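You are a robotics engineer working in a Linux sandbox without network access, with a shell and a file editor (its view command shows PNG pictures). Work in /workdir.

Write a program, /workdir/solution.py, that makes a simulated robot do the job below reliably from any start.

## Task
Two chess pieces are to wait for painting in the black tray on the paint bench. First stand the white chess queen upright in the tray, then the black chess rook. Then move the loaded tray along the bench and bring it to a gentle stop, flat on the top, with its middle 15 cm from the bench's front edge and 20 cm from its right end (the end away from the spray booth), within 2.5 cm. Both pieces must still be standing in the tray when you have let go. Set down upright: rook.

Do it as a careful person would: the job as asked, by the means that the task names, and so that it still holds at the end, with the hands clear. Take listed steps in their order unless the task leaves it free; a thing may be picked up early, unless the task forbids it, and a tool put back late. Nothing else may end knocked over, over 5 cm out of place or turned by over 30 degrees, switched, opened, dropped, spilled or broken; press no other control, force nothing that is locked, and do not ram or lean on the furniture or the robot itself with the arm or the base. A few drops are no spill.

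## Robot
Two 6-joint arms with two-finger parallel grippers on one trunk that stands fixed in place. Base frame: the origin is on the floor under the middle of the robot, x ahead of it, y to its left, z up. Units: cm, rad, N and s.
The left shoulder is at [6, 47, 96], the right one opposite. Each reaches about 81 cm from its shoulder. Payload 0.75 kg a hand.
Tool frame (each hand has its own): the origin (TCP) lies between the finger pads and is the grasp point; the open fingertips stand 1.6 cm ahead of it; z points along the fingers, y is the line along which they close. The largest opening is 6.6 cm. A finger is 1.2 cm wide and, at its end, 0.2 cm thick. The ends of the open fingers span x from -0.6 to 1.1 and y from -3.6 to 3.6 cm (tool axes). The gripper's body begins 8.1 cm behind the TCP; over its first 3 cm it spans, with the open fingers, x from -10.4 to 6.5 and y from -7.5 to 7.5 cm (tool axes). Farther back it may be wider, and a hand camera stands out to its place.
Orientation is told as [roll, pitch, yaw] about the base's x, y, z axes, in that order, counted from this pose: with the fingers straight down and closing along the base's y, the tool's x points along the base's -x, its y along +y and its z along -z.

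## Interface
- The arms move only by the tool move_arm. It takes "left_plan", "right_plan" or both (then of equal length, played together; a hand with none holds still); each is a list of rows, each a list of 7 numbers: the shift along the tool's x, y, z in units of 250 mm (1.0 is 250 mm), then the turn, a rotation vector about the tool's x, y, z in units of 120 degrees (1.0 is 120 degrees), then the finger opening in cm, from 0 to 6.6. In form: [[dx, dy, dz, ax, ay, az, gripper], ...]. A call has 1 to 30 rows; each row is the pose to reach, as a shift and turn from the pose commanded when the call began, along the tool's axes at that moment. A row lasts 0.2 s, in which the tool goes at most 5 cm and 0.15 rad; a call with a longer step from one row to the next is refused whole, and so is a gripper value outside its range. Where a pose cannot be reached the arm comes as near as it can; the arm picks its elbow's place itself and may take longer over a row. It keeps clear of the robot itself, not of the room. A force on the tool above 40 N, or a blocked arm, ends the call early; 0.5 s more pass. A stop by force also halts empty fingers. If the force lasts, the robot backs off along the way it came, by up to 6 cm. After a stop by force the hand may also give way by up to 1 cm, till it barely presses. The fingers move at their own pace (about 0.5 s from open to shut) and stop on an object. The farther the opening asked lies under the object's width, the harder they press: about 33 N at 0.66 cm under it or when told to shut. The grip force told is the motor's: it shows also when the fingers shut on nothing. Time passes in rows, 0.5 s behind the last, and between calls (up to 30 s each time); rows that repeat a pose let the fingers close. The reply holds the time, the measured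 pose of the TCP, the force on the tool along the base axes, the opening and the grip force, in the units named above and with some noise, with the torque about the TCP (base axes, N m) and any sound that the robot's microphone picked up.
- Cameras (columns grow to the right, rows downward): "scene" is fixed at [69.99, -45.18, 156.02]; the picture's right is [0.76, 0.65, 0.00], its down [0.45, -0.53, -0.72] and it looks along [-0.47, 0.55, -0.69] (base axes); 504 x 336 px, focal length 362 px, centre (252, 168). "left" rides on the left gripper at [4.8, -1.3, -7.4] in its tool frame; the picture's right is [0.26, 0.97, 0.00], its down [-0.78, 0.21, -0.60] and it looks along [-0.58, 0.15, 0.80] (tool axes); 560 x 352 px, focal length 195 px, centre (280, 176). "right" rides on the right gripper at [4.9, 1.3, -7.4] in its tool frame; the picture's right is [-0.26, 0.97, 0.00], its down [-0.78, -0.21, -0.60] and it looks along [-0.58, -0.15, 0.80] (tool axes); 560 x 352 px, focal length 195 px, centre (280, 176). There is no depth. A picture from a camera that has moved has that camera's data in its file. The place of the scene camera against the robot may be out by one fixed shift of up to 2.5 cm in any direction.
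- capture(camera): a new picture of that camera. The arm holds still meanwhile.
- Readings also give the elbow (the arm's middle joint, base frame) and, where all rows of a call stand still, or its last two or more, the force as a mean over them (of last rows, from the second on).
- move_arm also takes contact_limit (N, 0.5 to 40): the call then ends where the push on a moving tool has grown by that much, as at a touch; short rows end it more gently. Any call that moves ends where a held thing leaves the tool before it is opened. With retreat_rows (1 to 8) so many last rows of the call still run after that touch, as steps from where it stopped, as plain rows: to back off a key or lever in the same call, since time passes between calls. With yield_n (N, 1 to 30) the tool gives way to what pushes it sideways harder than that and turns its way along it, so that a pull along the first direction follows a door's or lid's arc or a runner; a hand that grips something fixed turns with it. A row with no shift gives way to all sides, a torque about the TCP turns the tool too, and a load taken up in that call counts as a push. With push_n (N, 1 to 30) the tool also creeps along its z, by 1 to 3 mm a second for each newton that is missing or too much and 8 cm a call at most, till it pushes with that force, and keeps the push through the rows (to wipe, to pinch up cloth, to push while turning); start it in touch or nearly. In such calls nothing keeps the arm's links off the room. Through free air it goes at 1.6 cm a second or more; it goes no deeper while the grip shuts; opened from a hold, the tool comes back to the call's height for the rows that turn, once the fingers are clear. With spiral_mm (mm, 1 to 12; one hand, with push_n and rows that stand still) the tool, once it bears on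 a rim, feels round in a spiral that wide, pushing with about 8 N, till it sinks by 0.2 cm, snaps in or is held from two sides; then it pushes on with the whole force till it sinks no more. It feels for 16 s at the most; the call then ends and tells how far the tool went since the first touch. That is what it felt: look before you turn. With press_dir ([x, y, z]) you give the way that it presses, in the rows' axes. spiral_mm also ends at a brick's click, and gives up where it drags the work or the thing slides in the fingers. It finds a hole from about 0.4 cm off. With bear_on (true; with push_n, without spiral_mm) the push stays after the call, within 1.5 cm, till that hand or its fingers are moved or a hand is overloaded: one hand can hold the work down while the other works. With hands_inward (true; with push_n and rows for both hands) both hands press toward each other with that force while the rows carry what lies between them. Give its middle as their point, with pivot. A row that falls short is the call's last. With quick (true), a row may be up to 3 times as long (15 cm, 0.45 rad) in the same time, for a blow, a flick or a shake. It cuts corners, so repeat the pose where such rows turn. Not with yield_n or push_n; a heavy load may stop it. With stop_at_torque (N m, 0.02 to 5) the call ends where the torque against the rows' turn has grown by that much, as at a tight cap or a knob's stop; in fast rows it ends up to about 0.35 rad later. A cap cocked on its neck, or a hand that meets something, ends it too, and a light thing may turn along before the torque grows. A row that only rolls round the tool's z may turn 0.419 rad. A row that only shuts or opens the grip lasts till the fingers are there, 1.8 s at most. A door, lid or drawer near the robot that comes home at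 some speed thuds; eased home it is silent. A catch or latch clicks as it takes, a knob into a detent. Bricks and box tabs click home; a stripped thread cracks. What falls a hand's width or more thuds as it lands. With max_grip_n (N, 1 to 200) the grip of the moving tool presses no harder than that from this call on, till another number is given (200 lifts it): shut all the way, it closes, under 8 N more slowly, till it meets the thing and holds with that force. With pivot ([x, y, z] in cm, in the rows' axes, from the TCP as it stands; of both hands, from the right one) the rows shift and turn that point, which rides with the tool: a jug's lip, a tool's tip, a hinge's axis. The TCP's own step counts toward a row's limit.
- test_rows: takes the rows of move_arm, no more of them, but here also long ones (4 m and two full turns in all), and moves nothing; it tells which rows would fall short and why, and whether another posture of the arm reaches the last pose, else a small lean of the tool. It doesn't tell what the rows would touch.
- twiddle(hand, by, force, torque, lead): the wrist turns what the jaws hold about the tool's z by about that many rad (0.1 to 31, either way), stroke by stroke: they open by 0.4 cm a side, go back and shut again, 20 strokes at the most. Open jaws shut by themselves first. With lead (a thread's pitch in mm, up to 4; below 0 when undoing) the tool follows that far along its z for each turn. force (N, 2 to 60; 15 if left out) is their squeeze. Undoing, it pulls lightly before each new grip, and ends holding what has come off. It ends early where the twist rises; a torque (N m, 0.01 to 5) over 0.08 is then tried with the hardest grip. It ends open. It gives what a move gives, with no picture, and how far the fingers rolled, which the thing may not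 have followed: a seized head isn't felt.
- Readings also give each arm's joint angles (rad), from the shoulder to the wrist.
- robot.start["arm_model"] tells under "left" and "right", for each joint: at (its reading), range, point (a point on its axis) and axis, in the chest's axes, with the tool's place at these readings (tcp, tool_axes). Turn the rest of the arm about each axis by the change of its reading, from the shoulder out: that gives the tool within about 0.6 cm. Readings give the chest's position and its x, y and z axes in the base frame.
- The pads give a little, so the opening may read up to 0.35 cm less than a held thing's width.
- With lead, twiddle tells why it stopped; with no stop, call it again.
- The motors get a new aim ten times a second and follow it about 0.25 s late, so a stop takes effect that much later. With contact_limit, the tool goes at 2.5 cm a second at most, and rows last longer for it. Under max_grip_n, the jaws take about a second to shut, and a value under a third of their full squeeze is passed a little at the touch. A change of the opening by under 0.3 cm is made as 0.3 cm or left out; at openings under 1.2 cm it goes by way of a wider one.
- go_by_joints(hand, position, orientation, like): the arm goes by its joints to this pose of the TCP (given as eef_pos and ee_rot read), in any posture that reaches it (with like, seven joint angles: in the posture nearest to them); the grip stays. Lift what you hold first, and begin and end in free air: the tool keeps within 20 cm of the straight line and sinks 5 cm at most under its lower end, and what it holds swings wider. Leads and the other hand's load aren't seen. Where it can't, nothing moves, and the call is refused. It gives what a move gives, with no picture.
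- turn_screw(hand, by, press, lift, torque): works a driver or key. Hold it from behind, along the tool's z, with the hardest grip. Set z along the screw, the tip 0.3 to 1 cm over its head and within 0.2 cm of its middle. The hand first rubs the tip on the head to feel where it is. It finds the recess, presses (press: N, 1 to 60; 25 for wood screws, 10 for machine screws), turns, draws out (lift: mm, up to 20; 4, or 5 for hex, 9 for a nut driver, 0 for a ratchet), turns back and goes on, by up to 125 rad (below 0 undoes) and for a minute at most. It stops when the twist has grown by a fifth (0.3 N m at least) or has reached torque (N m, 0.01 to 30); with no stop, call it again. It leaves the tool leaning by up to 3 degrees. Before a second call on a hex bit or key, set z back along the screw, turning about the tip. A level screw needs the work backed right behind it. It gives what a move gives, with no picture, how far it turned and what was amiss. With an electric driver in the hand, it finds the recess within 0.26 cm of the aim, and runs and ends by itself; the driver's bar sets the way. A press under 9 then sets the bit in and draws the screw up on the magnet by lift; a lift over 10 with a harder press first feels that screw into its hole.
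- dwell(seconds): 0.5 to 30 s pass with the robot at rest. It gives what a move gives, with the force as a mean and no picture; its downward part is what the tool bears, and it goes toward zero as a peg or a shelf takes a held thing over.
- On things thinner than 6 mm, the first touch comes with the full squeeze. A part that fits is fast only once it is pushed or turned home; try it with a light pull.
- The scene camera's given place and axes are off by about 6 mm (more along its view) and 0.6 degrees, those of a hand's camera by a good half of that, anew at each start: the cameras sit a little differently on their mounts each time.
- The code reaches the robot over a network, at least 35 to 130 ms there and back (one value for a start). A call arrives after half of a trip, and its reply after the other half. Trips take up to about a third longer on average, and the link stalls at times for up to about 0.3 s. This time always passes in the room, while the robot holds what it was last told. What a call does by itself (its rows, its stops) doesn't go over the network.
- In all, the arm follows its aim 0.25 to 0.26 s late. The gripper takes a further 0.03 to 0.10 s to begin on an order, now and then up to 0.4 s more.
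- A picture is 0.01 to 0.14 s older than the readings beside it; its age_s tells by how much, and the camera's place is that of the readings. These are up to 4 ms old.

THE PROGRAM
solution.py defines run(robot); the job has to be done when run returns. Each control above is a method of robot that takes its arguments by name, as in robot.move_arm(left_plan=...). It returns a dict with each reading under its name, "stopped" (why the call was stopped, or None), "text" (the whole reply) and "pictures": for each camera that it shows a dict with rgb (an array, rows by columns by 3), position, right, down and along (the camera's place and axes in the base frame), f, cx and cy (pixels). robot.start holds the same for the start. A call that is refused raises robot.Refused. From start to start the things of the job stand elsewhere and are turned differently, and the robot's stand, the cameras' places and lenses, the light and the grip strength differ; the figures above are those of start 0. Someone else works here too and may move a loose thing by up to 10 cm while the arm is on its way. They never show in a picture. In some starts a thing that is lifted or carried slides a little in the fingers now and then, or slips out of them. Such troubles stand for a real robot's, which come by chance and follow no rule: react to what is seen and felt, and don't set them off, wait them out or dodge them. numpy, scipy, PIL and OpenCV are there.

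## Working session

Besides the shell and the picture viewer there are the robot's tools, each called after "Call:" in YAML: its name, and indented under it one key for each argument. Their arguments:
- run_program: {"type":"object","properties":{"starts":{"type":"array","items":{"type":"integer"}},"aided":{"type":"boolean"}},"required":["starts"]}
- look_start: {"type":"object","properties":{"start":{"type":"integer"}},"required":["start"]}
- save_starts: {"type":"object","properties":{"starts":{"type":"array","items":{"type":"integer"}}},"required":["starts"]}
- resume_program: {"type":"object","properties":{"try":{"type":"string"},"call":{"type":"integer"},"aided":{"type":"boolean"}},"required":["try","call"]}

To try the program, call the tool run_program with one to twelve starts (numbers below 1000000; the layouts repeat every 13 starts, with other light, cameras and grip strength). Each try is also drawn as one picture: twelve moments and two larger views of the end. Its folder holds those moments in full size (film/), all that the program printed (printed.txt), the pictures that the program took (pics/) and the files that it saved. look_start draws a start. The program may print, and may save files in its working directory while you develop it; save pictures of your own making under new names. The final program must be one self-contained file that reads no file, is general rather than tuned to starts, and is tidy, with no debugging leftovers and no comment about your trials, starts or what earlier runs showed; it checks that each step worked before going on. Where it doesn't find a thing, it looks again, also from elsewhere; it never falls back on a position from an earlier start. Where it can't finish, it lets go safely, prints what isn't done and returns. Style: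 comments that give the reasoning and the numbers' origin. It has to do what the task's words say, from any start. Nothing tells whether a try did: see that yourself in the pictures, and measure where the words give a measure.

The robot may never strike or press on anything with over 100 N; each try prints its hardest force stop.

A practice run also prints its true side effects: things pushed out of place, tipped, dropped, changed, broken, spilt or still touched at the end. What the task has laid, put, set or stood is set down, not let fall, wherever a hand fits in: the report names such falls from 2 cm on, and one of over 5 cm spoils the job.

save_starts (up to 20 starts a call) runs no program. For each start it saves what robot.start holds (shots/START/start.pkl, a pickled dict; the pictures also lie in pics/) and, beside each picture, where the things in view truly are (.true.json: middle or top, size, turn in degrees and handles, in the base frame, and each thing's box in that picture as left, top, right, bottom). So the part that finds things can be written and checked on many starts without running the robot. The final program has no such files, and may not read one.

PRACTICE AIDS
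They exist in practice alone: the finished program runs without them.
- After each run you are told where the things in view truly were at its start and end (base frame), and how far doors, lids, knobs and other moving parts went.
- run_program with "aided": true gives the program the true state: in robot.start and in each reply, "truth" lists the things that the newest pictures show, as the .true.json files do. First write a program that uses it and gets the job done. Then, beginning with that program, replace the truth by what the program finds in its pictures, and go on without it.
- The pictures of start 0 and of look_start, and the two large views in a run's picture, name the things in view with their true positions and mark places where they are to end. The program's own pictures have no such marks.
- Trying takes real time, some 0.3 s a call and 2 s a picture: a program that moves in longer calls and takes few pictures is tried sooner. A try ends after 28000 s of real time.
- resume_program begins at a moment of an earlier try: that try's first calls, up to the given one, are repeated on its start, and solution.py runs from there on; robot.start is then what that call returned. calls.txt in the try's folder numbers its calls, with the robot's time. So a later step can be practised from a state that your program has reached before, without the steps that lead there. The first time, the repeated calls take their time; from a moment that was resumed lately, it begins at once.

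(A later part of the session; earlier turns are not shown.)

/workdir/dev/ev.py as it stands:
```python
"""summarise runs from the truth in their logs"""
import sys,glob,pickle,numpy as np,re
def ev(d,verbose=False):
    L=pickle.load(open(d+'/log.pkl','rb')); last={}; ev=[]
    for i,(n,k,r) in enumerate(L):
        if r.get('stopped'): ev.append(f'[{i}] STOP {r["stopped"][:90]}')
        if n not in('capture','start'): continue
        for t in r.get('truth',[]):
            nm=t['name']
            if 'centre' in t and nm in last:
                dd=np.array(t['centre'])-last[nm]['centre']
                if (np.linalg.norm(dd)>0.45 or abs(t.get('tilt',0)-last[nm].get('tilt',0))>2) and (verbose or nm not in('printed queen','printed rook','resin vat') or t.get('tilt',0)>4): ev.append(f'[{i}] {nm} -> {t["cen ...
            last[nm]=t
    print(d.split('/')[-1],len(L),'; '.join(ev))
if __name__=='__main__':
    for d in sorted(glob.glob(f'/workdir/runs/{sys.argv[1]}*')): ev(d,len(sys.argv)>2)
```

```bash
cd /workdir/dev; python ev.py 010_; cd ../runs; grep -H corner 010_*/notes.txt | cut -c5-; echo; tail -n +5 010_start2/notes.txt | head -60; echo; grep -A4 "slide " 010_start4/notes.txt | head -8; echo; grep -B4 -A8 TROUBLE 010_start8/notes.txt; tail -12 010_start12/notes.txt
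```

```text
010_start1 98 [12] art brush -> [82.5, 16.2, 102.6] tilt 87; [12] art brush -> [82.7, 13.5, 102.4] tilt 95; [12] art brush -> [83.5, 16.8, 102.6] tilt 84; [14] art brush -> [82.0, 14.5, 102.6] tilt 90; [14] art brush -> [82.5, 16.2, 102.6] tilt 87; [14] art brush -> [82.7, 13.5, 102.4] tilt 95; [27] art brush -> [82.0, 14.5, 102.6] tilt 90; [27] art brush -> [82.7, 13.5, 102.4] tilt 95; [27] art brush -> [82.5, 16.2, 102.6] tilt 87; [30] art brush -> [82.0, 14.5, 102.6] tilt 90; [30] art brush -> [82.7, 13.5, 102.4] tilt 95; [30] art brush -> [82.5, 16.2, 102.6] tilt 87; [34] art brush -> [82.0, 14.5, 102.6] tilt 90; [34] art brush -> [82.7, 13.5, 102.4] tilt 95; [34] art brush -> [82.5, 16.2, 102.6] tilt 87; [34] art brush -> [83.5, 16.8, 102.6] tilt 84; [38] art brush -> [82.0, 14.5, 102.6] tilt 90; [38] art brush -> [82.5, 16.2, 102.6] tilt 87; [38] art brush -> [82.7, 13.5, 102.4] tilt 95; [43] art brush -> [82.0, 14.5, 102.6] tilt 90; [43] art brush -> [82.5, 16.2, 102.6] tilt 87; [43] art brush -> [82.7, 13.5, 102.4] tilt 95; [43] art brush -> [83.5, 16.8, 102.6] tilt 84; [47] art brush -> [82.7, 13.5, 102.4] tilt 95; [47] art brush -> [82.0, 14.5, 102.6] tilt 90; [51] art brush -> [82.7, 13.5, 102.4] tilt 95; [51] art brush -> [82.0, 14.5, 102.6] tilt 90; [54] art brush -> [82.7, 13.5, 102.4] tilt 95; [54] art brush -> [82.0, 14.5, 102.6] tilt 90; [54] art brush -> [82.5, 16.2, 102.6] tilt 87; [76] art brush -> [82.0, 14.5, 102.6] tilt 90; [76] art brush -> [82.5, 16.2, 102.6] tilt 87; [76] art brush -> [82.7, 13.5, 102.4] tilt 95; [81] art brush -> [82.0, 14.5, 102.6] tilt 90; [81] art brush -> [82.5, 16.2, 102.6] tilt 87; [81] art brush -> [82.7, 13.5, 102.4] tilt 95; [84] art brush -> [82.5, 16.2, 102.6] tilt 87; [84] art brush -> [82.0, 14.5, 102.6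] tilt 90; [84] art brush -> [82.7, 13.5, 102.4] tilt 95; [87] art brush -> [82.5, 16.2, 102.6] tilt 87; [87] art brush -> [82.0, 14.5, 102.6] tilt 90; [87] art brush -> [82.7, 13.5, 102.4] tilt 95; [91] art brush -> [82.0, 14.5, 102.6] tilt 90; [91] art brush -> [82.7, 13.5, 102.4] tilt 95; [91] art brush -> [82.5, 16.2, 102.6] tilt 87; [91] art brush -> [83.5, 16.8, 102.6] tilt 84
010_start11 78 [12] art brush -> [82.5, 16.2, 102.6] tilt 87; [12] art brush -> [82.7, 13.5, 102.4] tilt 95; [12] art brush -> [83.5, 16.8, 102.6] tilt 84; [14] art brush -> [82.0, 14.5, 102.6] tilt 90; [14] art brush -> [82.5, 16.2, 102.6] tilt 87; [14] art brush -> [82.7, 13.5, 102.4] tilt 95; [14] art brush -> [83.5, 16.8, 102.6] tilt 84; [37] art brush -> [82.0, 14.5, 102.6] tilt 90; [37] art brush -> [82.7, 13.5, 102.4] tilt 95; [37] art brush -> [82.5, 16.2, 102.6] tilt 87; [37] art brush -> [83.5, 16.8, 102.6] tilt 84; [42] art brush -> [82.0, 14.5, 102.6] tilt 90; [42] art brush -> [82.7, 13.5, 102.4] tilt 95; [42] art brush -> [82.5, 16.2, 102.6] tilt 87; [42] art brush -> [83.5, 16.8, 102.6] tilt 84; [45] art brush -> [82.0, 14.5, 102.6] tilt 90; [45] art brush -> [82.7, 13.5, 102.4] tilt 95; [45] art brush -> [82.5, 16.2, 102.6] tilt 87; [45] art brush -> [83.5, 16.8, 102.6] tilt 84; [47] art brush -> [82.0, 14.5, 102.6] tilt 90; [47] art brush -> [82.7, 13.5, 102.4] tilt 95; [47] art brush -> [82.5, 16.2, 102.6] tilt 87; [51] art brush -> [82.0, 14.5, 102.6] tilt 90; [51] art brush -> [82.7, 13.5, 102.4] tilt 95; [51] art brush -> [82.5, 16.2, 102.6] tilt 87; [51] art brush -> [83.5, 16.8, 102.6] tilt 84; [56] art brush -> [82.0, 14.5, 102.6] tilt 90; [56] art brush -> [82.5, 16.2, 102.6] tilt 87; [56] art brush -> [82.7, 13.5, 102.4] tilt 95; [56] art brush -> [83.5, 16.8, 102.6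] tilt 84; [61] art brush -> [82.0, 14.5, 102.6] tilt 90; [61] art brush -> [82.5, 16.2, 102.6] tilt 87; [61] art brush -> [82.7, 13.5, 102.4] tilt 95; [61] art brush -> [83.5, 16.8, 102.6] tilt 84; [64] art brush -> [82.0, 14.5, 102.6] tilt 90; [64] art brush -> [82.5, 16.2, 102.6] tilt 87; [64] art brush -> [82.7, 13.5, 102.4] tilt 95; [64] art brush -> [83.5, 16.8, 102.6] tilt 84; [67] art brush -> [82.0, 14.5, 102.6] tilt 90; [67] art brush -> [82.5, 16.2, 102.6] tilt 87; [67] art brush -> [82.7, 13.5, 102.4] tilt 95; [67] art brush -> [83.5, 16.8, 102.6] tilt 84; [71] art brush -> [82.0, 14.5, 102.6] tilt 90; [71] art brush -> [82.7, 13.5, 102.4] tilt 95; [71] art brush -> [82.5, 16.2, 102.6] tilt 87; [71] art brush -> [83.5, 16.8, 102.6] tilt 84; [75] art brush -> [82.0, 14.5, 102.6] tilt 90
010_start12 100 [27] art brush -> [82.7, 18.5, 102.4] tilt 95; [27] art brush -> [82.5, 21.2, 102.6] tilt 87; [30] art brush -> [82.0, 19.5, 102.6] tilt 90; [30] art brush -> [82.7, 18.5, 102.4] tilt 95; [30] art brush -> [82.5, 21.2, 102.6] tilt 87; [35] art brush -> [82.0, 19.5, 102.6] tilt 90; [35] art brush -> [82.7, 18.5, 102.4] tilt 95; [35] art brush -> [82.5, 21.2, 102.6] tilt 87; [39] art brush -> [82.0, 19.5, 102.6] tilt 90; [39] art brush -> [82.7, 18.5, 102.4] tilt 95; [39] art brush -> [82.5, 21.2, 102.6] tilt 87; [44] art brush -> [82.0, 19.5, 102.6] tilt 90; [44] art brush -> [82.5, 21.2, 102.6] tilt 87; [44] art brush -> [82.7, 18.5, 102.4] tilt 95; [83] art brush -> [82.0, 19.5, 102.6] tilt 90; [83] art brush -> [82.5, 21.2, 102.6] tilt 87; [83] art brush -> [82.7, 18.5, 102.4] tilt 95; [89] art brush -> [82.0, 19.5, 102.6] tilt 90; [89] art brush -> [82.5, 21.2, 102.6] tilt 87; [89] art brush -> [83.5, 21.8, 102.6] tilt 84; [92] art brush -> [82.7, 18.5, 102.4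] tilt 95; [97] art brush -> [82.0, 19.5, 102.6] tilt 90; [97] art brush -> [82.7, 18.5, 102.4] tilt 95
010_start13 75 [12] art brush -> [77.7, 13.5, 102.4] tilt 95; [14] art brush -> [77.0, 14.6, 102.6] tilt 90; [14] art brush -> [77.7, 13.5, 102.4] tilt 95; [36] art brush -> [77.0, 14.6, 102.6] tilt 90; [36] art brush -> [77.7, 13.5, 102.4] tilt 95; [36] art brush -> [77.5, 16.3, 102.6] tilt 87; [41] art brush -> [77.0, 14.6, 102.6] tilt 90; [41] art brush -> [77.7, 13.5, 102.4] tilt 95; [41] art brush -> [77.5, 16.3, 102.6] tilt 87; [44] art brush -> [77.0, 14.6, 102.6] tilt 90; [44] art brush -> [77.7, 13.5, 102.4] tilt 95; [44] art brush -> [77.5, 16.3, 102.6] tilt 87; [46] art brush -> [77.7, 13.5, 102.4] tilt 95; [46] art brush -> [77.0, 14.6, 102.6] tilt 90; [50] art brush -> [77.7, 13.5, 102.4] tilt 95; [50] art brush -> [77.0, 14.6, 102.6] tilt 90; [50] art brush -> [77.5, 16.3, 102.6] tilt 87; [55] art brush -> [77.0, 14.6, 102.6] tilt 90; [55] art brush -> [77.5, 16.3, 102.6] tilt 87; [55] art brush -> [77.7, 13.5, 102.4] tilt 95; [60] art brush -> [77.0, 14.6, 102.6] tilt 90; [60] art brush -> [77.5, 16.3, 102.6] tilt 87; [60] art brush -> [77.7, 13.5, 102.4] tilt 95; [63] art brush -> [77.0, 14.6, 102.6] tilt 90; [63] art brush -> [77.5, 16.3, 102.6] tilt 87; [63] art brush -> [77.7, 13.5, 102.4] tilt 95; [63] art brush -> [78.5, 16.9, 102.6] tilt 84; [65] art brush -> [77.0, 14.6, 102.6] tilt 90; [65] art brush -> [77.5, 16.3, 102.6] tilt 87; [65] art brush -> [77.7, 13.5, 102.4] tilt 95; [65] art brush -> [78.5, 16.9, 102.6] tilt 84; [68] art brush -> [77.0, 14.6, 102.6] tilt 90; [68] art brush -> [77.7, 13.5, 102.4] tilt 95; [68] art brush -> [77.5, 16.3, 102.6] tilt 87; [72] art brush -> [77.0, 14.6, 102.6] tilt 90
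010_start2 117 [12] art brush -> [77.5, 11.2, 102.6] tilt 87; [12] art brush -> [77.7, 8.5, 102.4] tilt 95; [12] art brush -> [78.5, 11.8, 102.6] tilt 84; [14] art brush -> [77.5, 11.2, 102.6] tilt 87; [14] art brush -> [77.0, 9.5, 102.6] tilt 90; [14] art brush -> [78.5, 11.8, 102.6] tilt 84; [14] art brush -> [77.7, 8.5, 102.4] tilt 95; [21] art brush -> [77.0, 9.5, 102.6] tilt 90; [21] art brush -> [77.7, 8.5, 102.4] tilt 95; [21] art brush -> [77.5, 11.2, 102.6] tilt 87; [23] art brush -> [77.7, 8.5, 102.4] tilt 95; [23] art brush -> [77.0, 9.5, 102.6] tilt 90; [23] art brush -> [77.5, 11.2, 102.6] tilt 87; [37] art brush -> [77.0, 9.5, 102.6] tilt 90; [37] art brush -> [77.5, 11.2, 102.6] tilt 87; [37] art brush -> [77.7, 8.5, 102.4] tilt 95; [37] art brush -> [78.5, 11.8, 102.6] tilt 84; [83] art brush -> [77.0, 9.5, 102.6] tilt 90; [83] art brush -> [77.5, 11.2, 102.6] tilt 87; [83] art brush -> [77.7, 8.5, 102.4] tilt 95; [83] art brush -> [78.5, 11.8, 102.6] tilt 84; [86] art brush -> [77.5, 11.2, 102.6] tilt 87; [86] art brush -> [77.0, 9.5, 102.6] tilt 90; [86] art brush -> [78.5, 11.8, 102.6] tilt 84; [86] art brush -> [77.7, 8.5, 102.4] tilt 95; [96] art brush -> [77.0, 9.5, 102.6] tilt 90; [96] art brush -> [77.5, 11.2, 102.6] tilt 87; [99] art brush -> [77.7, 8.5, 102.4] tilt 95; [99] art brush -> [77.0, 9.5, 102.6] tilt 90; [109] art brush -> [77.7, 8.5, 102.4] tilt 95; [109] art brush -> [77.5, 11.2, 102.6] tilt 87; [109] art brush -> [78.5, 11.8, 102.6] tilt 84; [114] art brush -> [77.0, 9.5, 102.6] tilt 90
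010_start3 78 [12] art brush -> [82.5, 16.2, 102.6] tilt 87; [12] art brush -> [82.7, 13.5, 102.4] tilt 95; [12] art brush -> [83.5, 16.8, 102.6] tilt 84; [14] art brush -> [82.0, 14.5, 102.6] tilt 90; [14] art brush -> [82.5, 16.2, 102.6] tilt 87; [14] art brush -> [82.7, 13.5, 102.4] tilt 95; [27] art brush -> [82.0, 14.5, 102.6] tilt 90; [27] art brush -> [82.7, 13.5, 102.4] tilt 95; [29] art brush -> [82.0, 14.5, 102.6] tilt 90; [34] art brush -> [82.7, 13.5, 102.4] tilt 95; [38] art brush -> [82.0, 14.5, 102.6] tilt 90; [38] art brush -> [82.7, 13.5, 102.4] tilt 95; [38] art brush -> [82.5, 16.2, 102.6] tilt 87; [38] art brush -> [83.5, 16.8, 102.6] tilt 84; [43] art brush -> [82.0, 14.5, 102.6] tilt 90; [43] art brush -> [82.7, 13.5, 102.4] tilt 95; [43] art brush -> [82.5, 16.2, 102.6] tilt 87; [43] art brush -> [83.5, 16.8, 102.6] tilt 84; [57] art brush -> [82.0, 14.5, 102.6] tilt 90; [57] art brush -> [82.7, 13.5, 102.4] tilt 95; [57] art brush -> [82.5, 16.2, 102.6] tilt 87; [57] art brush -> [83.5, 16.8, 102.6] tilt 84; [62] art brush -> [82.0, 14.5, 102.6] tilt 90; [62] art brush -> [82.5, 16.2, 102.6] tilt 87; [62] art brush -> [82.7, 13.5, 102.4] tilt 95; [62] art brush -> [83.5, 16.8, 102.6] tilt 84; [65] art brush -> [82.0, 14.5, 102.6] tilt 90; [65] art brush -> [82.5, 16.2, 102.6] tilt 87; [65] art brush -> [82.7, 13.5, 102.4] tilt 95; [65] art brush -> [83.5, 16.8, 102.6] tilt 84; [67] art brush -> [82.0, 14.5, 102.6] tilt 90; [67] art brush -> [82.5, 16.2, 102.6] tilt 87; [67] art brush -> [82.7, 13.5, 102.4] tilt 95; [67] art brush -> [83.5, 16.8, 102.6] tilt 84; [70] art brush -> [82.0, 14.5, 102.6] tilt 90; [70] art brush -> [82.7, 13.5, 102.4] tilt 95; [70] art brush -> [82.5, 16.2, 102.6] tilt 87; [70] art brush -> [83.5, 16.8, 102.6] tilt 84; [75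] art brush -> [82.0, 14.5, 102.6] tilt 90; [75] art brush -> [82.7, 13.5, 102.4] tilt 95
010_start4 174 [14] art brush -> [87.5, 11.2, 102.6] tilt 87; [14] art brush -> [87.7, 8.5, 102.4] tilt 95; [14] art brush -> [88.5, 11.8, 102.6] tilt 84; [29] art brush -> [87.0, 9.5, 102.6] tilt 90; [29] art brush -> [87.7, 8.5, 102.4] tilt 95; [29] art brush -> [87.5, 11.2, 102.6] tilt 87; [33] art brush -> [87.0, 9.5, 102.6] tilt 90; [33] art brush -> [87.7, 8.5, 102.4] tilt 95; [33] art brush -> [87.5, 11.2, 102.6] tilt 87; [33] art brush -> [88.5, 11.8, 102.6] tilt 84; [54] art brush -> [87.0, 9.5, 102.6] tilt 90; [54] art brush -> [87.5, 11.2, 102.6] tilt 87; [54] art brush -> [87.7, 8.5, 102.4] tilt 95; [54] art brush -> [88.5, 11.8, 102.6] tilt 84; [59] art brush -> [87.0, 9.5, 102.6] tilt 90; [59] art brush -> [87.5, 11.2, 102.6] tilt 87; [59] art brush -> [87.7, 8.5, 102.4] tilt 95; [59] art brush -> [88.5, 11.8, 102.6] tilt 84; [63] art brush -> [87.7, 8.5, 102.4] tilt 95; [63] art brush -> [87.0, 9.5, 102.6] tilt 90; [63] art brush -> [87.5, 11.2, 102.6] tilt 87; [63] art brush -> [88.5, 11.8, 102.6] tilt 84; [65] art brush -> [87.7, 8.5, 102.4] tilt 95; [65] art brush -> [87.0, 9.5, 102.6] tilt 90; [65] art brush -> [87.5, 11.2, 102.6] tilt 87; [65] art brush -> [88.5, 11.8, 102.6] tilt 84; [69] art brush -> [87.7, 8.5, 102.4] tilt 95; [69] art brush -> [87.0, 9.5, 102.6] tilt 90; [69] art brush -> [87.5, 11.2, 102.6] tilt 87; [69] art brush -> [88.5, 11.8, 102.6] tilt 84; [92] art brush -> [87.0, 9.5, 102.6] tilt 90; [92] art brush -> [87.5, 11.2, 102.6] tilt 87; [92] art brush -> [87.7, 8.5, 102.4] tilt 95; [92] art brush -> [88.5, 11.8, 102.6] tilt 84; [97] art brush -> [87.0, 9.5, 102.6] tilt 90; [97] art brush -> [87.5, 11.2, 102.6] tilt 87; [97] art brush -> [87.7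, 8.5, 102.4] tilt 95; [97] art brush -> [88.5, 11.8, 102.6] tilt 84; [102] art brush -> [87.0, 9.5, 102.6] tilt 90; [102] art brush -> [87.5, 11.2, 102.6] tilt 87; [102] art brush -> [87.7, 8.5, 102.4] tilt 95; [102] art brush -> [88.5, 11.8, 102.6] tilt 84; [103] art brush -> [87.0, 9.5, 102.6] tilt 90; [103] art brush -> [87.5, 11.2, 102.6] tilt 87; [103] art brush -> [87.7, 8.5, 102.4] tilt 95; [103] art brush -> [88.5, 11.8, 102.6] tilt 84; [106] art brush -> [87.0, 9.5, 102.6] tilt 90; [120] art brush -> [87.5, 11.2, 102.6] tilt 87; [120] art brush -> [87.7, 8.5, 102.4] tilt 95; [120] art brush -> [88.5, 11.8, 102.6] tilt 84; [137] art brush -> [87.0, 9.5, 102.6] tilt 90; [137] art brush -> [87.5, 11.2, 102.6] tilt 87; [139] art brush -> [87.0, 9.5, 102.6] tilt 90; [139] art brush -> [87.5, 11.2, 102.6] tilt 87; [139] art brush -> [87.7, 8.5, 102.4] tilt 95; [139] art brush -> [88.5, 11.8, 102.6] tilt 84; [140] art brush -> [87.0, 9.5, 102.6] tilt 90; [140] art brush -> [87.5, 11.2, 102.6] tilt 87; [140] art brush -> [87.7, 8.5, 102.4] tilt 95; [140] art brush -> [88.5, 11.8, 102.6] tilt 84; [143] art brush -> [87.0, 9.5, 102.6] tilt 90; [143] art brush -> [87.5, 11.2, 102.6] tilt 87; [144] art brush -> [87.0, 9.5, 102.6] tilt 90; [144] art brush -> [87.5, 11.2, 102.6] tilt 87; [157] art brush -> [87.0, 9.5, 102.6] tilt 90; [157] art brush -> [87.5, 11.2, 102.6] tilt 87; [157] art brush -> [87.7, 8.5, 102.4] tilt 95; [157] art brush -> [88.5, 11.8, 102.6] tilt 84
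010_start5 79 [27] art brush -> [77.0, 19.5, 102.6] tilt 90; [27] art brush -> [77.7, 18.5, 102.4] tilt 95; [27] art brush -> [77.5, 21.2, 102.6] tilt 87; [29] art brush -> [77.0, 19.5, 102.6] tilt 90; [29] art brush -> [77.7, 18.5, 102.4] tilt 95; [29] art brush -> [77.5, 21.2, 102.6] tilt 87; [33] art brush -> [77.0, 19.5, 102.6] tilt 90; [33] art brush -> [77.7, 18.5, 102.4] tilt 95; [33] art brush -> [77.5, 21.2, 102.6] tilt 87; [33] art brush -> [78.5, 21.8, 102.6] tilt 84; [37] art brush -> [77.0, 19.5, 102.6] tilt 90; [37] art brush -> [77.7, 18.5, 102.4] tilt 95; [37] art brush -> [77.5, 21.2, 102.6] tilt 87; [42] art brush -> [77.0, 19.5, 102.6] tilt 90; [42] art brush -> [77.7, 18.5, 102.4] tilt 95; [42] art brush -> [77.5, 21.2, 102.6] tilt 87; [45] art brush -> [77.0, 19.5, 102.6] tilt 90; [45] art brush -> [77.7, 18.5, 102.4] tilt 95; [45] art brush -> [77.5, 21.2, 102.6] tilt 87; [47] art brush -> [77.0, 19.5, 102.6] tilt 90; [47] art brush -> [77.7, 18.5, 102.4] tilt 95; [47] art brush -> [77.5, 21.2, 102.6] tilt 87; [52] art brush -> [77.0, 19.5, 102.6] tilt 90; [52] art brush -> [77.7, 18.5, 102.4] tilt 95; [52] art brush -> [77.5, 21.2, 102.6] tilt 87; [57] art brush -> [77.0, 19.5, 102.6] tilt 90; [57] art brush -> [77.5, 21.2, 102.6] tilt 87; [57] art brush -> [77.7, 18.5, 102.4] tilt 95; [62] art brush -> [77.0, 19.5, 102.6] tilt 90; [62] art brush -> [77.5, 21.2, 102.6] tilt 87; [62] art brush -> [77.7, 18.5, 102.4] tilt 95; [65] art brush -> [77.0, 19.5, 102.6] tilt 90; [65] art brush -> [77.5, 21.2, 102.6] tilt 87; [65] art brush -> [77.7, 18.5, 102.4] tilt 95; [65] art brush -> [78.5, 21.8, 102.6] tilt 84; [69] art brush -> [77.0, 19.5, 102.6] tilt 90; [69] art brush -> [77.5, 21.2, 102.6] tilt 87; [69] art brush -> [77.7, 18.5, 102.4] tilt 95; [69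] art brush -> [78.5, 21.8, 102.6] tilt 84; [72] art brush -> [77.0, 19.5, 102.6] tilt 90; [72] art brush -> [77.7, 18.5, 102.4] tilt 95; [72] art brush -> [77.5, 21.2, 102.6] tilt 87; [72] art brush -> [78.5, 21.8, 102.6] tilt 84; [76] art brush -> [77.0, 19.5, 102.6] tilt 90; [76] art brush -> [77.7, 18.5, 102.4] tilt 95; [76] art brush -> [77.5, 21.2, 102.6] tilt 87
010_start6 80 [12] art brush -> [77.7, 18.5, 102.4] tilt 95; [12] art brush -> [77.5, 21.2, 102.6] tilt 87; [12] art brush -> [78.5, 21.8, 102.6] tilt 84; [14] art brush -> [77.0, 19.5, 102.6] tilt 90; [14] art brush -> [77.5, 21.2, 102.6] tilt 87; [14] art brush -> [77.7, 18.5, 102.4] tilt 95; [14] art brush -> [78.5, 21.8, 102.6] tilt 84; [27] art brush -> [77.0, 19.5, 102.6] tilt 90; [27] art brush -> [77.7, 18.5, 102.4] tilt 95; [27] art brush -> [77.5, 21.2, 102.6] tilt 87; [27] art brush -> [78.5, 21.8, 102.6] tilt 84; [29] art brush -> [77.7, 18.5, 102.4] tilt 95; [29] art brush -> [77.0, 19.5, 102.6] tilt 90; [29] art brush -> [77.5, 21.2, 102.6] tilt 87; [29] art brush -> [78.5, 21.8, 102.6] tilt 84; [34] art brush -> [77.7, 18.5, 102.4] tilt 95; [34] art brush -> [77.0, 19.5, 102.6] tilt 90; [34] art brush -> [77.5, 21.2, 102.6] tilt 87; [34] art brush -> [78.5, 21.8, 102.6] tilt 84; [38] art brush -> [77.0, 19.5, 102.6] tilt 90; [38] art brush -> [77.5, 21.2, 102.6] tilt 87; [38] art brush -> [77.7, 18.5, 102.4] tilt 95; [38] art brush -> [78.5, 21.8, 102.6] tilt 84; [46] art brush -> [77.0, 19.5, 102.6] tilt 90; [46] art brush -> [77.7, 18.5, 102.4] tilt 95; [46] art brush -> [77.5, 21.2, 102.6] tilt 87; [46] art brush -> [78.5, 21.8, 102.6] tilt 84; [48] art brush -> [77.0, 19.5, 102.6] tilt 90; [48] art brush -> [77.7, 18.5, 102.4] tilt 95; [48] art brush -> [77.5, 21.2, 102.6] tilt 87; [48]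 art brush -> [78.5, 21.8, 102.6] tilt 84; [52] art brush -> [77.0, 19.5, 102.6] tilt 90; [52] art brush -> [77.7, 18.5, 102.4] tilt 95; [52] art brush -> [77.5, 21.2, 102.6] tilt 87; [52] art brush -> [78.5, 21.8, 102.6] tilt 84; [57] art brush -> [77.5, 21.2, 102.6] tilt 87; [57] art brush -> [77.0, 19.5, 102.6] tilt 90; [57] art brush -> [78.5, 21.8, 102.6] tilt 84; [57] art brush -> [77.7, 18.5, 102.4] tilt 95; [73] art brush -> [77.0, 19.5, 102.6] tilt 90; [73] art brush -> [77.7, 18.5, 102.4] tilt 95; [73] art brush -> [77.5, 21.2, 102.6] tilt 87; [73] art brush -> [78.5, 21.8, 102.6] tilt 84; [77] art brush -> [77.0, 19.5, 102.6] tilt 90; [77] art brush -> [77.7, 18.5, 102.4] tilt 95; [77] art brush -> [77.5, 21.2, 102.6] tilt 87
010_start7 98 [12] art brush -> [77.7, 18.5, 102.4] tilt 95; [12] art brush -> [77.5, 21.3, 102.6] tilt 87; [14] art brush -> [77.0, 19.6, 102.6] tilt 90; [14] art brush -> [77.5, 21.3, 102.6] tilt 87; [14] art brush -> [77.7, 18.5, 102.4] tilt 95; [27] art brush -> [77.0, 19.6, 102.6] tilt 90; [27] art brush -> [77.7, 18.5, 102.4] tilt 95; [27] art brush -> [77.5, 21.3, 102.6] tilt 87; [30] art brush -> [77.0, 19.6, 102.6] tilt 90; [30] art brush -> [77.7, 18.5, 102.4] tilt 95; [30] art brush -> [77.5, 21.3, 102.6] tilt 87; [34] art brush -> [77.0, 19.6, 102.6] tilt 90; [34] art brush -> [77.7, 18.5, 102.4] tilt 95; [34] art brush -> [77.5, 21.3, 102.6] tilt 87; [38] art brush -> [77.0, 19.6, 102.6] tilt 90; [38] art brush -> [78.5, 21.9, 102.6] tilt 84; [38] art brush -> [77.7, 18.5, 102.4] tilt 95; [43] art brush -> [77.5, 21.3, 102.6] tilt 87; [43] art brush -> [77.0, 19.6, 102.6] tilt 90; [43] art brush -> [78.5, 21.9, 102.6] tilt 84; [43] art brush -> [77.7, 18.5, 102.4] tilt 95; [75] art brush -> [77.5, 21.3, 102.6] tilt 87; [75] art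 brush -> [77.0, 19.6, 102.6] tilt 90; [75] art brush -> [77.7, 18.5, 102.4] tilt 95; [80] art brush -> [77.5, 21.3, 102.6] tilt 87; [80] art brush -> [77.0, 19.6, 102.6] tilt 90; [80] art brush -> [78.5, 21.9, 102.6] tilt 84; [80] art brush -> [77.7, 18.5, 102.4] tilt 95; [90] art brush -> [77.0, 19.6, 102.6] tilt 90; [90] art brush -> [77.7, 18.5, 102.4] tilt 95; [90] art brush -> [77.5, 21.3, 102.6] tilt 87
010_start8 113 [14] art brush -> [87.5, 16.3, 102.6] tilt 87; [14] art brush -> [87.7, 13.5, 102.4] tilt 95; [37] art brush -> [87.0, 14.6, 102.6] tilt 90; [37] art brush -> [87.5, 16.3, 102.6] tilt 87; [37] art brush -> [88.5, 16.9, 102.6] tilt 84; [63] art brush -> [87.0, 14.6, 102.6] tilt 90; [63] art brush -> [87.5, 16.3, 102.6] tilt 87; [63] art brush -> [87.7, 13.5, 102.4] tilt 95; [86] art brush -> [87.0, 14.6, 102.6] tilt 90; [86] art brush -> [87.7, 13.5, 102.4] tilt 95; [91] art brush -> [88.5, 16.9, 102.6] tilt 84; [96] art brush -> [87.0, 14.6, 102.6] tilt 90; [96] art brush -> [87.7, 13.5, 102.4] tilt 95; [99] art brush -> [87.5, 16.3, 102.6] tilt 87; [99] art brush -> [88.5, 16.9, 102.6] tilt 84; [103] art brush -> [87.0, 14.6, 102.6] tilt 90; [103] art brush -> [87.5, 16.3, 102.6] tilt 87; [103] art brush -> [88.5, 16.9, 102.6] tilt 84; [106] art brush -> [87.0, 14.6, 102.6] tilt 90; [106] art brush -> [87.7, 13.5, 102.4] tilt 95
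010_start9 77 [12] art brush -> [77.5, 16.2, 102.6] tilt 87; [12] art brush -> [77.7, 13.5, 102.4] tilt 95; [14] art brush -> [77.0, 14.5, 102.6] tilt 90; [14] art brush -> [77.7, 13.5, 102.4] tilt 95; [27] art brush -> [77.0, 14.5, 102.6] tilt 90; [27] art brush -> [77.7, 13.5, 102.4] tilt 95; [27] art brush -> [77.5, 16.2, 102.6] tilt 87; [30] art brush -> [77.0, 14.5, 102.6] tilt 90; [30] art brush -> [77.7, 13.5, 102.4] tilt 95; [30] art brush -> [77.5, 16.2, 102.6] tilt 87; [34] art brush -> [77.0, 14.5, 102.6] tilt 90; [34] art brush -> [77.7, 13.5, 102.4] tilt 95; [34] art brush -> [77.5, 16.2, 102.6] tilt 87; [38] art brush -> [77.0, 14.5, 102.6] tilt 90; [38] art brush -> [77.5, 16.2, 102.6] tilt 87; [38] art brush -> [77.7, 13.5, 102.4] tilt 95; [43] art brush -> [77.0, 14.5, 102.6] tilt 90; [57] art brush -> [77.5, 16.2, 102.6] tilt 87; [57] art brush -> [77.7, 13.5, 102.4] tilt 95; [62] art brush -> [77.0, 14.5, 102.6] tilt 90; [62] art brush -> [77.5, 16.2, 102.6] tilt 87; [67] art brush -> [77.0, 14.5, 102.6] tilt 90; [67] art brush -> [77.5, 16.2, 102.6] tilt 87; [67] art brush -> [77.7, 13.5, 102.4] tilt 95; [70] art brush -> [77.0, 14.5, 102.6] tilt 90; [70] art brush -> [77.7, 13.5, 102.4] tilt 95; [70] art brush -> [77.5, 16.2, 102.6] tilt 87; [74] art brush -> [77.0, 14.5, 102.6] tilt 90; [74] art brush -> [77.7, 13.5, 102.4] tilt 95; [74] art brush -> [77.5, 16.2, 102.6] tilt 87
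start1/notes.txt:[24] corner [ 28.75 -25.31  90.  ] 0.3
start11/notes.txt:[24] corner [ 28.75 -25.53  90.  ] 0.2
start12/notes.txt:[24] corner [ 28.76 -20.26  90.  ] 0.6
start13/notes.txt:[24] corner [ 24.25 -25.25  90.  ] 0.4
start2/notes.txt:[24] corner [ 24.25 -30.09  90.  ] 0.2
start3/notes.txt:[24] corner [ 29.32 -25.73  90.  ] 0.6
start4/notes.txt:[24] corner [ 34.26 -29.76  90.  ] 0.3
start5/notes.txt:[24] corner [ 24.25 -20.25  90.  ] 0.4
start6/notes.txt:[24] corner [ 23.72 -20.3   90.  ] 0.0
start7/notes.txt:[24] corner [ 24.5  -20.07  90.  ] 0.5
start8/notes.txt:[24] corner [ 33.64 -25.51  90.  ] 0.4
start9/notes.txt:[24] corner [ 23.49 -25.09  90.  ] -0.3

[24] direct cost 0.14
[24] plan queen left lean 35 head -60 strain 0.04
[27] follow queen [0.03 0.  ] 0.84 shown 1.00
[29] follow queen [0.06 0.03] 0.71 shown 0.97
[29] at pick [-0.02  0.24 -0.1 ] F [-8.1, 16.0, 0.1]
[33] in hand [-13.34  -8.    -0.13] [ 0.04 -0.18 -0.25] 0.73 width 1.75
[37] follow tray [-0.39  0.09] 0.75 shown 0.38
[38] above [-0.03 -0.12  1.37] F [2.2, 1.5, 7.0] w 1.75 strain 0.03
[39] touch [ 0.05 -0.2   0.05] short 0.55 F [1.0, 1.2, 14.0] w 1.75 None
[42] follow queen [-0.22  0.1 ] 0.89 shown 1.00
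[42] direct cost 1.68
[42] plan rook left lean 45 head -60 strain 0.40
[45] follow rook [-0.08  0.02] 0.75 shown 1.00
[47] follow rook [0.03 0.01] 0.79 shown 0.79
[47] at pick [ 0.14 -0.14  0.11] F [-11.1, 21.4, -2.1]
[51] in hand [-17.44 -10.81   0.82] [ 0.71 -1.02 -0.57] 0.65 width 1.57
[56] follow tray [ 0.11 -0.24] 0.60 shown 0.45
[57] above [0.06 0.01 1.2 ] F [1.3, 1.8, 6.0] w 1.56 strain 0.36
[58] touch [ 0.01 -0.17 -0.  ] short 0.50 F [-0.5, 1.4, 11.3] w 1.56 None
[61] follow rook [-0.17 -0.02] 0.75 shown 0.95
[61] slide left share 1 cost 1.75 lean 35 head 2 at [-0.95  7.63  3.02]
[64] follow tray [ 0.58 -0.  ] 0.62 shown 0.56
[68] look left agree 8 d [-0.13  0.29  0.03] [ 0.08  0.14 -0.04]
[68] follow tray [ 0.02 -0.06] 0.38 shown 0.37
[68] TROUBLE the tray is not where it was
[69] look left agree 9 d [-0.13  0.01 -0.14] [-0.03  0.05  0.  ]
[99] follow tray [-0.33  0.17] 0.67 shown 3.17
[99] follow queen [-0. -0.] 0.77 shown 2.50
[99] follow rook [0.99 0.16] 0.81 shown 2.00
[99] slide left share 1 cost 1.41 lean 35 head 1 at [-0.93  7.63  3.02]
[103] follow tray [ 0.34 -0.03] 0.65 shown 0.53
[105] look left agree 13 d [-0.19  0.11 -0.06] [ 0.09  0.23 -0.03]
[105] follow tray [ 0.06 -0.18] 0.69 shown 0.31
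[105] at pinch [-0.03  0.39 -0.01]
[106] width 0.6
[109] look left agree 18 d [ 0.17 -0.61  0.41] [ 0.05  0.02 -0.22]
[109] slid [-0.17 -0.11 -0.51] F [-8.4, 22.6, 0.3] w 0.62
[109] follow tray [0.91 1.5 ] 0.33 shown 0.28
[110] touch [-0.05 -0.17 -0.52] short -0.02 F [8.1, -23.1, 2.5] w 0.6 None
[111] touch [-0.03 -0.16 -0.53] short 0.37 F [7.2, -21.7, 4.6] w 0.59 None
[114] follow tray [-0.33  0.69] 0.63 shown 0.50
[114] follow queen [-0.82  0.45] 0.86 shown 0.83
[114] follow rook [-2.09  1.31] 0.45 shown 0.90

[97] slide left share 1 cost 2.62 lean 45 head 2 at [-1.24  7.62  2.94]
[100] look left agree 47 d [-0.76  1.19 -2.15] [-0.38 -0.57 -0.08]
[100] follow tray [0.42 0.11] 0.64 shown 0.47
[102] look left agree 6 d [-0.27  0.33 -0.16] [-0.09  0.04  0.06]
[102] follow tray [-0.66 -0.07] 0.38 shown 0.26
--
[133] slide left share 1 cost 2.52 lean 45 head -1 at [-0.89  7.67  2.94]
[137] look left agree 45 d [-0.56  1.04 -1.84] [-0.34 -0.56  0.19]

[42] follow queen [-0.32  0.14] 0.83 shown 1.00
[42] direct cost 0.21
[42] plan rook left lean 25 head -60 strain 0.04
[45] follow rook [0.18 0.16] 0.00 shown 1.00
[45] TROUBLE the rook is not where it was
[76] follow tray [0.33 0.04] 0.84 shown 5.54
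[76] follow queen [-0.19 -0.14] 0.81 shown 6.26
[76] follow rook [-2.48 -0.06] 0.14 shown 1.61
[76] find rook [44.04  2.17 90.  ] 0.74
[76] direct cost 0.33
[76] plan rook left lean 25 head -45 strain 0.05
[80] follow rook [-0.02 -0.04] 0.72 shown 1.00
[82] follow rook [-0.08  0.03] 0.70 shown 1.00
[89] look left agree 9 d [ 0.62  0.77 -0.34] [-0.34 -0.15 -0.14]
[89] follow tray [ 0.28 -0.07] 0.75 shown 0.33
[89] at pinch [ 0.16 -0.03 -0.13]
[90] width 0.61
[92] look left agree 9 d [-0.48 -0.3  -0.28] [ 0.04 -0.04  0.07]
[92] slid [-0.12  0.11 -0.26] F [-8.9, 17.8, -1.8] w 0.61
[92] follow tray [-0.24  0.06] 0.62 shown 0.21
[93] touch [-0.08 -0.09 -0.37] short 0.13 F [-12.3, 15.5, -1.8] w 0.61 None
[94] touch [ 0.12 -0.23 -0.42] short 0.48 F [2.3, -4.7, 12.8] w 0.61 None
[97] follow tray [-0.56  0.1 ] 0.73 shown 0.36
[97] follow queen [-1.58 -0.01] 0.89 shown 0.80
[97] follow rook [-1.89  0.97] 0.60 shown 0.88
```

```bash
cd /workdir/dev; ls; wc -l src/*; cat src/10_head.py src/20_geom.py src/30_view.py
```

```text
a2.py
a3.py
a4.py
a5.py
a6.py
a7.py
a8.py
b1.py
b2.py
b3.py
b4.py
b5.py
b6.py
ba0.py
ba1.py
ba2.py
ba3.py
ba4.py
base.py
e1.py
e2.py
e3.py
ev.py
lib.py
m1.png
m2.png
mont.py
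ortho.py
rec.py
reg.py
sh.py
sheet.py
sheet_a.png
sheet_b.png
src
tr.py
   23 src/10_head.py
   87 src/20_geom.py
  122 src/30_view.py
  257 src/35_map.py
  149 src/40_things.py
  153 src/50_arm.py
   44 src/60_room.py
  108 src/70_scene.py
  101 src/75_plan.py
  226 src/80_job.py
 1270 total
"""Stand the queen, then the rook, in the black tray; then slide the tray to its place.

The hands are some degrees off their readings, so every hand picture is first located
against a map of the bench's wood grain. That gives the true pose of the hand, and the
outlines of the pieces, the tray and the bench are then fitted in the located pictures.
Lengths are in cm and angles in rad, in the base frame unless said otherwise.
"""
import itertools

import cv2
import numpy as np
from scipy.ndimage import uniform_filter1d
from scipy.optimize import least_squares
from scipy.spatial import cKDTree
from scipy.spatial.transform import Rotation

DEG = np.pi / 180
UP = np.array([0.0, 0.0, 1.0])

# Height of the bench top in the map: the usual 90 of a workbench. The survey measures each
# hand's height over the real top, so a few cm of difference only shift the map.
TOP = 90.0


class Trouble(Exception):
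    """A step did not work; the text says what was seen or felt."""


# ---------------------------------------------------------------------------- geometry

def turn(vector):
    return Rotation.from_rotvec(vector).as_matrix()


def turn_vector(matrix):
    return Rotation.from_matrix(matrix).as_rotvec()


def orthonormal(matrix):
    u, _, vt = np.linalg.svd(matrix)
    return u @ vt


def wrap(angle, period=2 * np.pi):
    return (angle + period / 2) % period - period / 2


def bearing(vector):
    return np.arctan2(vector[1], vector[0])


def level(heading):
    return np.array([np.cos(heading), np.sin(heading), 0.0])


class Pose:
    """A place and a matrix whose columns are the axes."""

    def __init__(self, place, axes=np.eye(3)):
        self.place, self.axes = np.array(place, float), axes

    def __call__(self, points):
        return np.asarray(points, float) @ self.axes.T + self.place

    def __matmul__(self, other):
        return Pose(self(other.place), self.axes @ other.axes)

    def inverse(self):
        return Pose(-self.place @ self.axes, self.axes.T)

    def shifted(self, shift):
        return Pose(self.place + shift, self.axes)

    def changed(self, change):
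        """Turned about its own place by change[:3] and shifted by change[3:]."""
        return Pose(self.place + change[3:], turn(change[:3]) @ self.axes)

    def change_to(self, other):
        return np.r_[turn_vector(other.axes @ self.axes.T), other.place - self.place]

    def toward(self, other, share):
        return self.changed(self.change_to(other) * share)


FINGERS_DOWN = np.diag([-1.0, 1.0, -1.0])


def hand_axes(heading, lean):
    """Jaws that close level, across the heading; the fingers lean forward along it."""
    return turn(heading * UP) @ turn([0.0, -lean, 0.0]) @ FINGERS_DOWN



def climb(score, spread, first=1500, rounds=10):
    """The change that scores best, found by a cloud of trials that draws together.

    `score` marks a whole array of changes at once; `spread` is how far off each number may be.
    """
    chance = np.random.default_rng(0)
    trials = chance.normal(size=(first, len(spread))) * spread
    trials[0] = 0
    marks, keep = score(trials), max(8, first // 80)
    for step in range(rounds):
        best = np.argsort(-marks)[:keep]
        trials, marks = trials[best], marks[best]
        one, two, three = trials[chance.integers(keep, size=(3, 20 * keep))]
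        blur = chance.normal(size=one.shape) * spread * 0.1 * 0.8 ** step
        fresh = one + 0.4 * (two - three) + blur
        trials, marks = np.vstack([trials, fresh]), np.r_[marks, score(fresh)]
    return trials[np.argmax(marks)], marks.max()


# ---------------------------------------------------------------------------- pictures

# A finger as its camera sees it, in tool axes, with y counted outward from its pad: the two
# corners of the tip, and the two edges that run back from them (per cm along the finger).
TIP_FAR, TIP_NEAR = np.array([-0.32, 0.07, 1.6]), np.array([0.75, 0.12, 1.6])
EDGE_FAR, EDGE_NEAR = np.array([-0.136, 0.0, -1.0]), np.array([0.20, 0.43, -1.0])
FINGER_COVER = np.array([TIP_FAR + 10.5 * EDGE_FAR, TIP_FAR, TIP_NEAR, TIP_NEAR + 3 * EDGE_NEAR,
                         [2.3, 1.0, -3.6], [2.3, 5.0, -3.0], [-1.7, 9.0, -8.9]])


def camera_pose(picture):
    axes = np.array([picture["right"], picture["down"], picture["along"]], float).T
    return Pose(picture["position"], orthonormal(axes))


def on_finger(points, side, width):
    return (points + [0.0, width / 2, 0.0]) * [1, side, 1]


def sample(image, pixels):
    """The image between its pixels; 0 outside."""
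    flat = np.clip(pixels, -9, 9999).astype(np.float32).reshape(len(pixels), -1, 2)
    return cv2.remap(image, flat, None, cv2.INTER_LINEAR).reshape(pixels.shape[:-1])


def blurred(image, sigma):
    return cv2.GaussianBlur(image.astype(np.float32), (0, 0), sigma)


def fill_slices(canvas, pixels, value):
    rings = np.rint(pixels).clip(-9999, 9999).astype(np.int32)
    for lower, upper in zip(rings, rings[1:]):
        cv2.fillConvexPoly(canvas, cv2.convexHull(np.vstack([lower, upper])), value)


class View:
    """A hand camera's picture, told apart into wood, dark and white."""

    def __init__(self, picture, arm):
        self.arm, self.width, self.error = arm, arm.width(), arm.error.copy()
        self.read = camera_pose(picture) @ arm.told_mount.inverse()
        self.focal, self.centre = picture["f"], np.array([picture["cx"], picture["cy"]]) - 0.5
        self.rgb = blurred(picture["rgb"], 0.6) + 2

    def camera(self):
        return self.read.changed(self.error) @ self.arm.mount

    def project(self, points, camera=None):
        seen = (camera or self.camera()).inverse()(points)
        return self.centre + self.focal * seen[..., :2] / np.maximum(seen[..., 2:], 0.01)

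    def rays(self, pixels):
        """Lines of sight in the camera's own axes."""
        flat = (pixels - self.centre) / self.focal
        return np.concatenate([flat, np.ones_like(flat[..., :1])], -1)

    def uncovered(self, things, margin):
        """The pixels that show neither the fingers nor one of these things."""
        free = np.ones_like(self.free)
        for thing in things:
            if thing.pose is not None:
                fill_slices(free, self.project(thing.pose(thing.rings)), 0)
        return cv2.erode(free, np.ones((margin, margin))) * self.free

    def classify(self):
        """Colours count against this picture's wood, as light and colour cast vary."""
        free = np.ones(self.rgb.shape[:2], np.uint8)
        for side in (-1, 1):
            corners = self.project(on_finger(FINGER_COVER, side, self.width), self.arm.mount)
            cv2.fillPoly(free, [np.rint(corners).astype(np.int32)], 0)
        self.free = cv2.erode(free, np.ones((9, 9))).astype(np.float32)
        red, green, blue = np.moveaxis(self.rgb, -1, 0)
        light, warmth = self.rgb.mean(-1), np.log(red / blue)
        tint = np.log(red * blue / green ** 2)
        # Pale wood has 1.3 to 1.7 times as much red as blue. The brighter half of such
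        # pixels is the top; the floor and the bench's front are about half as bright.
        warm = (self.free > 0) & (warmth > 0.15) & (np.abs(tint + 0.15) < 0.2)
        if not warm.any():
            raise Trouble("a picture shows no bench top")
        top = warm & (light >= 0.75 * np.percentile(light[warm], 90))
        red, green, blue = np.moveaxis(self.rgb / np.median(self.rgb[top], 0), -1, 0)
        self.light = (red + green + blue) / 3
        self.wood = ((np.log(blue / red) < 0.14) & (self.light > 0.35)
                     & (np.abs(np.log(red * blue / green ** 2)) < 0.2)).astype(np.float32)
        # The cues are linear in brightness, so that blur does not move their edges. Against
        # wood, a neutral colour has 1.2 times the green and 1.5 times the blue of its red;
        # more green than that marks a coloured thing.
        coloured = 8 * np.maximum(green - 1.22 * red, 0)
        pale = 5 * (blue - red) / np.maximum(self.light, 0.5) - 3 * coloured
        self.cues = {"dark": np.clip(1.3 - 1.6 * self.light - coloured, 0, 1),
                     "white": pale.clip(0, 1) * np.clip(3 * self.light - 0.6, 0, 1),
                     "shade": np.log(blurred(self.light, 0.7) + 0.02) / 0.2,
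                     "top": np.clip(self.light, 0, 1) * self.wood}
        return self


def calibrate_mount(arm, views):
    """Find where the camera sits against the fingers: its bracket is some mm off the drawing.

    The fingers are black in all of the pictures, while what lies behind them changes.
    """
    bright = np.log(np.max([view.rgb.mean(-1) for view in views], 0) + 20)
    along = np.linspace(0.12, 0.88, 8)[:, None]
    edges = [TIP_NEAR + 2.5 * (1 - along) * EDGE_NEAR, TIP_NEAR + along * (TIP_FAR - TIP_NEAR),
             TIP_FAR + 2.5 * along * EDGE_FAR]
    view = views[0]

    def score(shifts):
        total = 0
        for side, edge in itertools.product((-1, 1), edges):
            points = on_finger(edge, side, view.width) - shifts[:, None]
            pixels = view.project(points, arm.told_mount)
            run = pixels[:, -1:] - pixels[:, :1]
            out = run[..., ::-1] * [-side, side] / np.linalg.norm(run, axis=-1, keepdims=True)
            for step in (1, 3):
                total = total + (sample(bright, pixels + step * out)
                                 - sample(bright, pixels - step * out)).mean(1)
        return total

    arm.mount = arm.told_mount.shifted(climb(score, np.full(3, 0.4), 4000)[0])
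```

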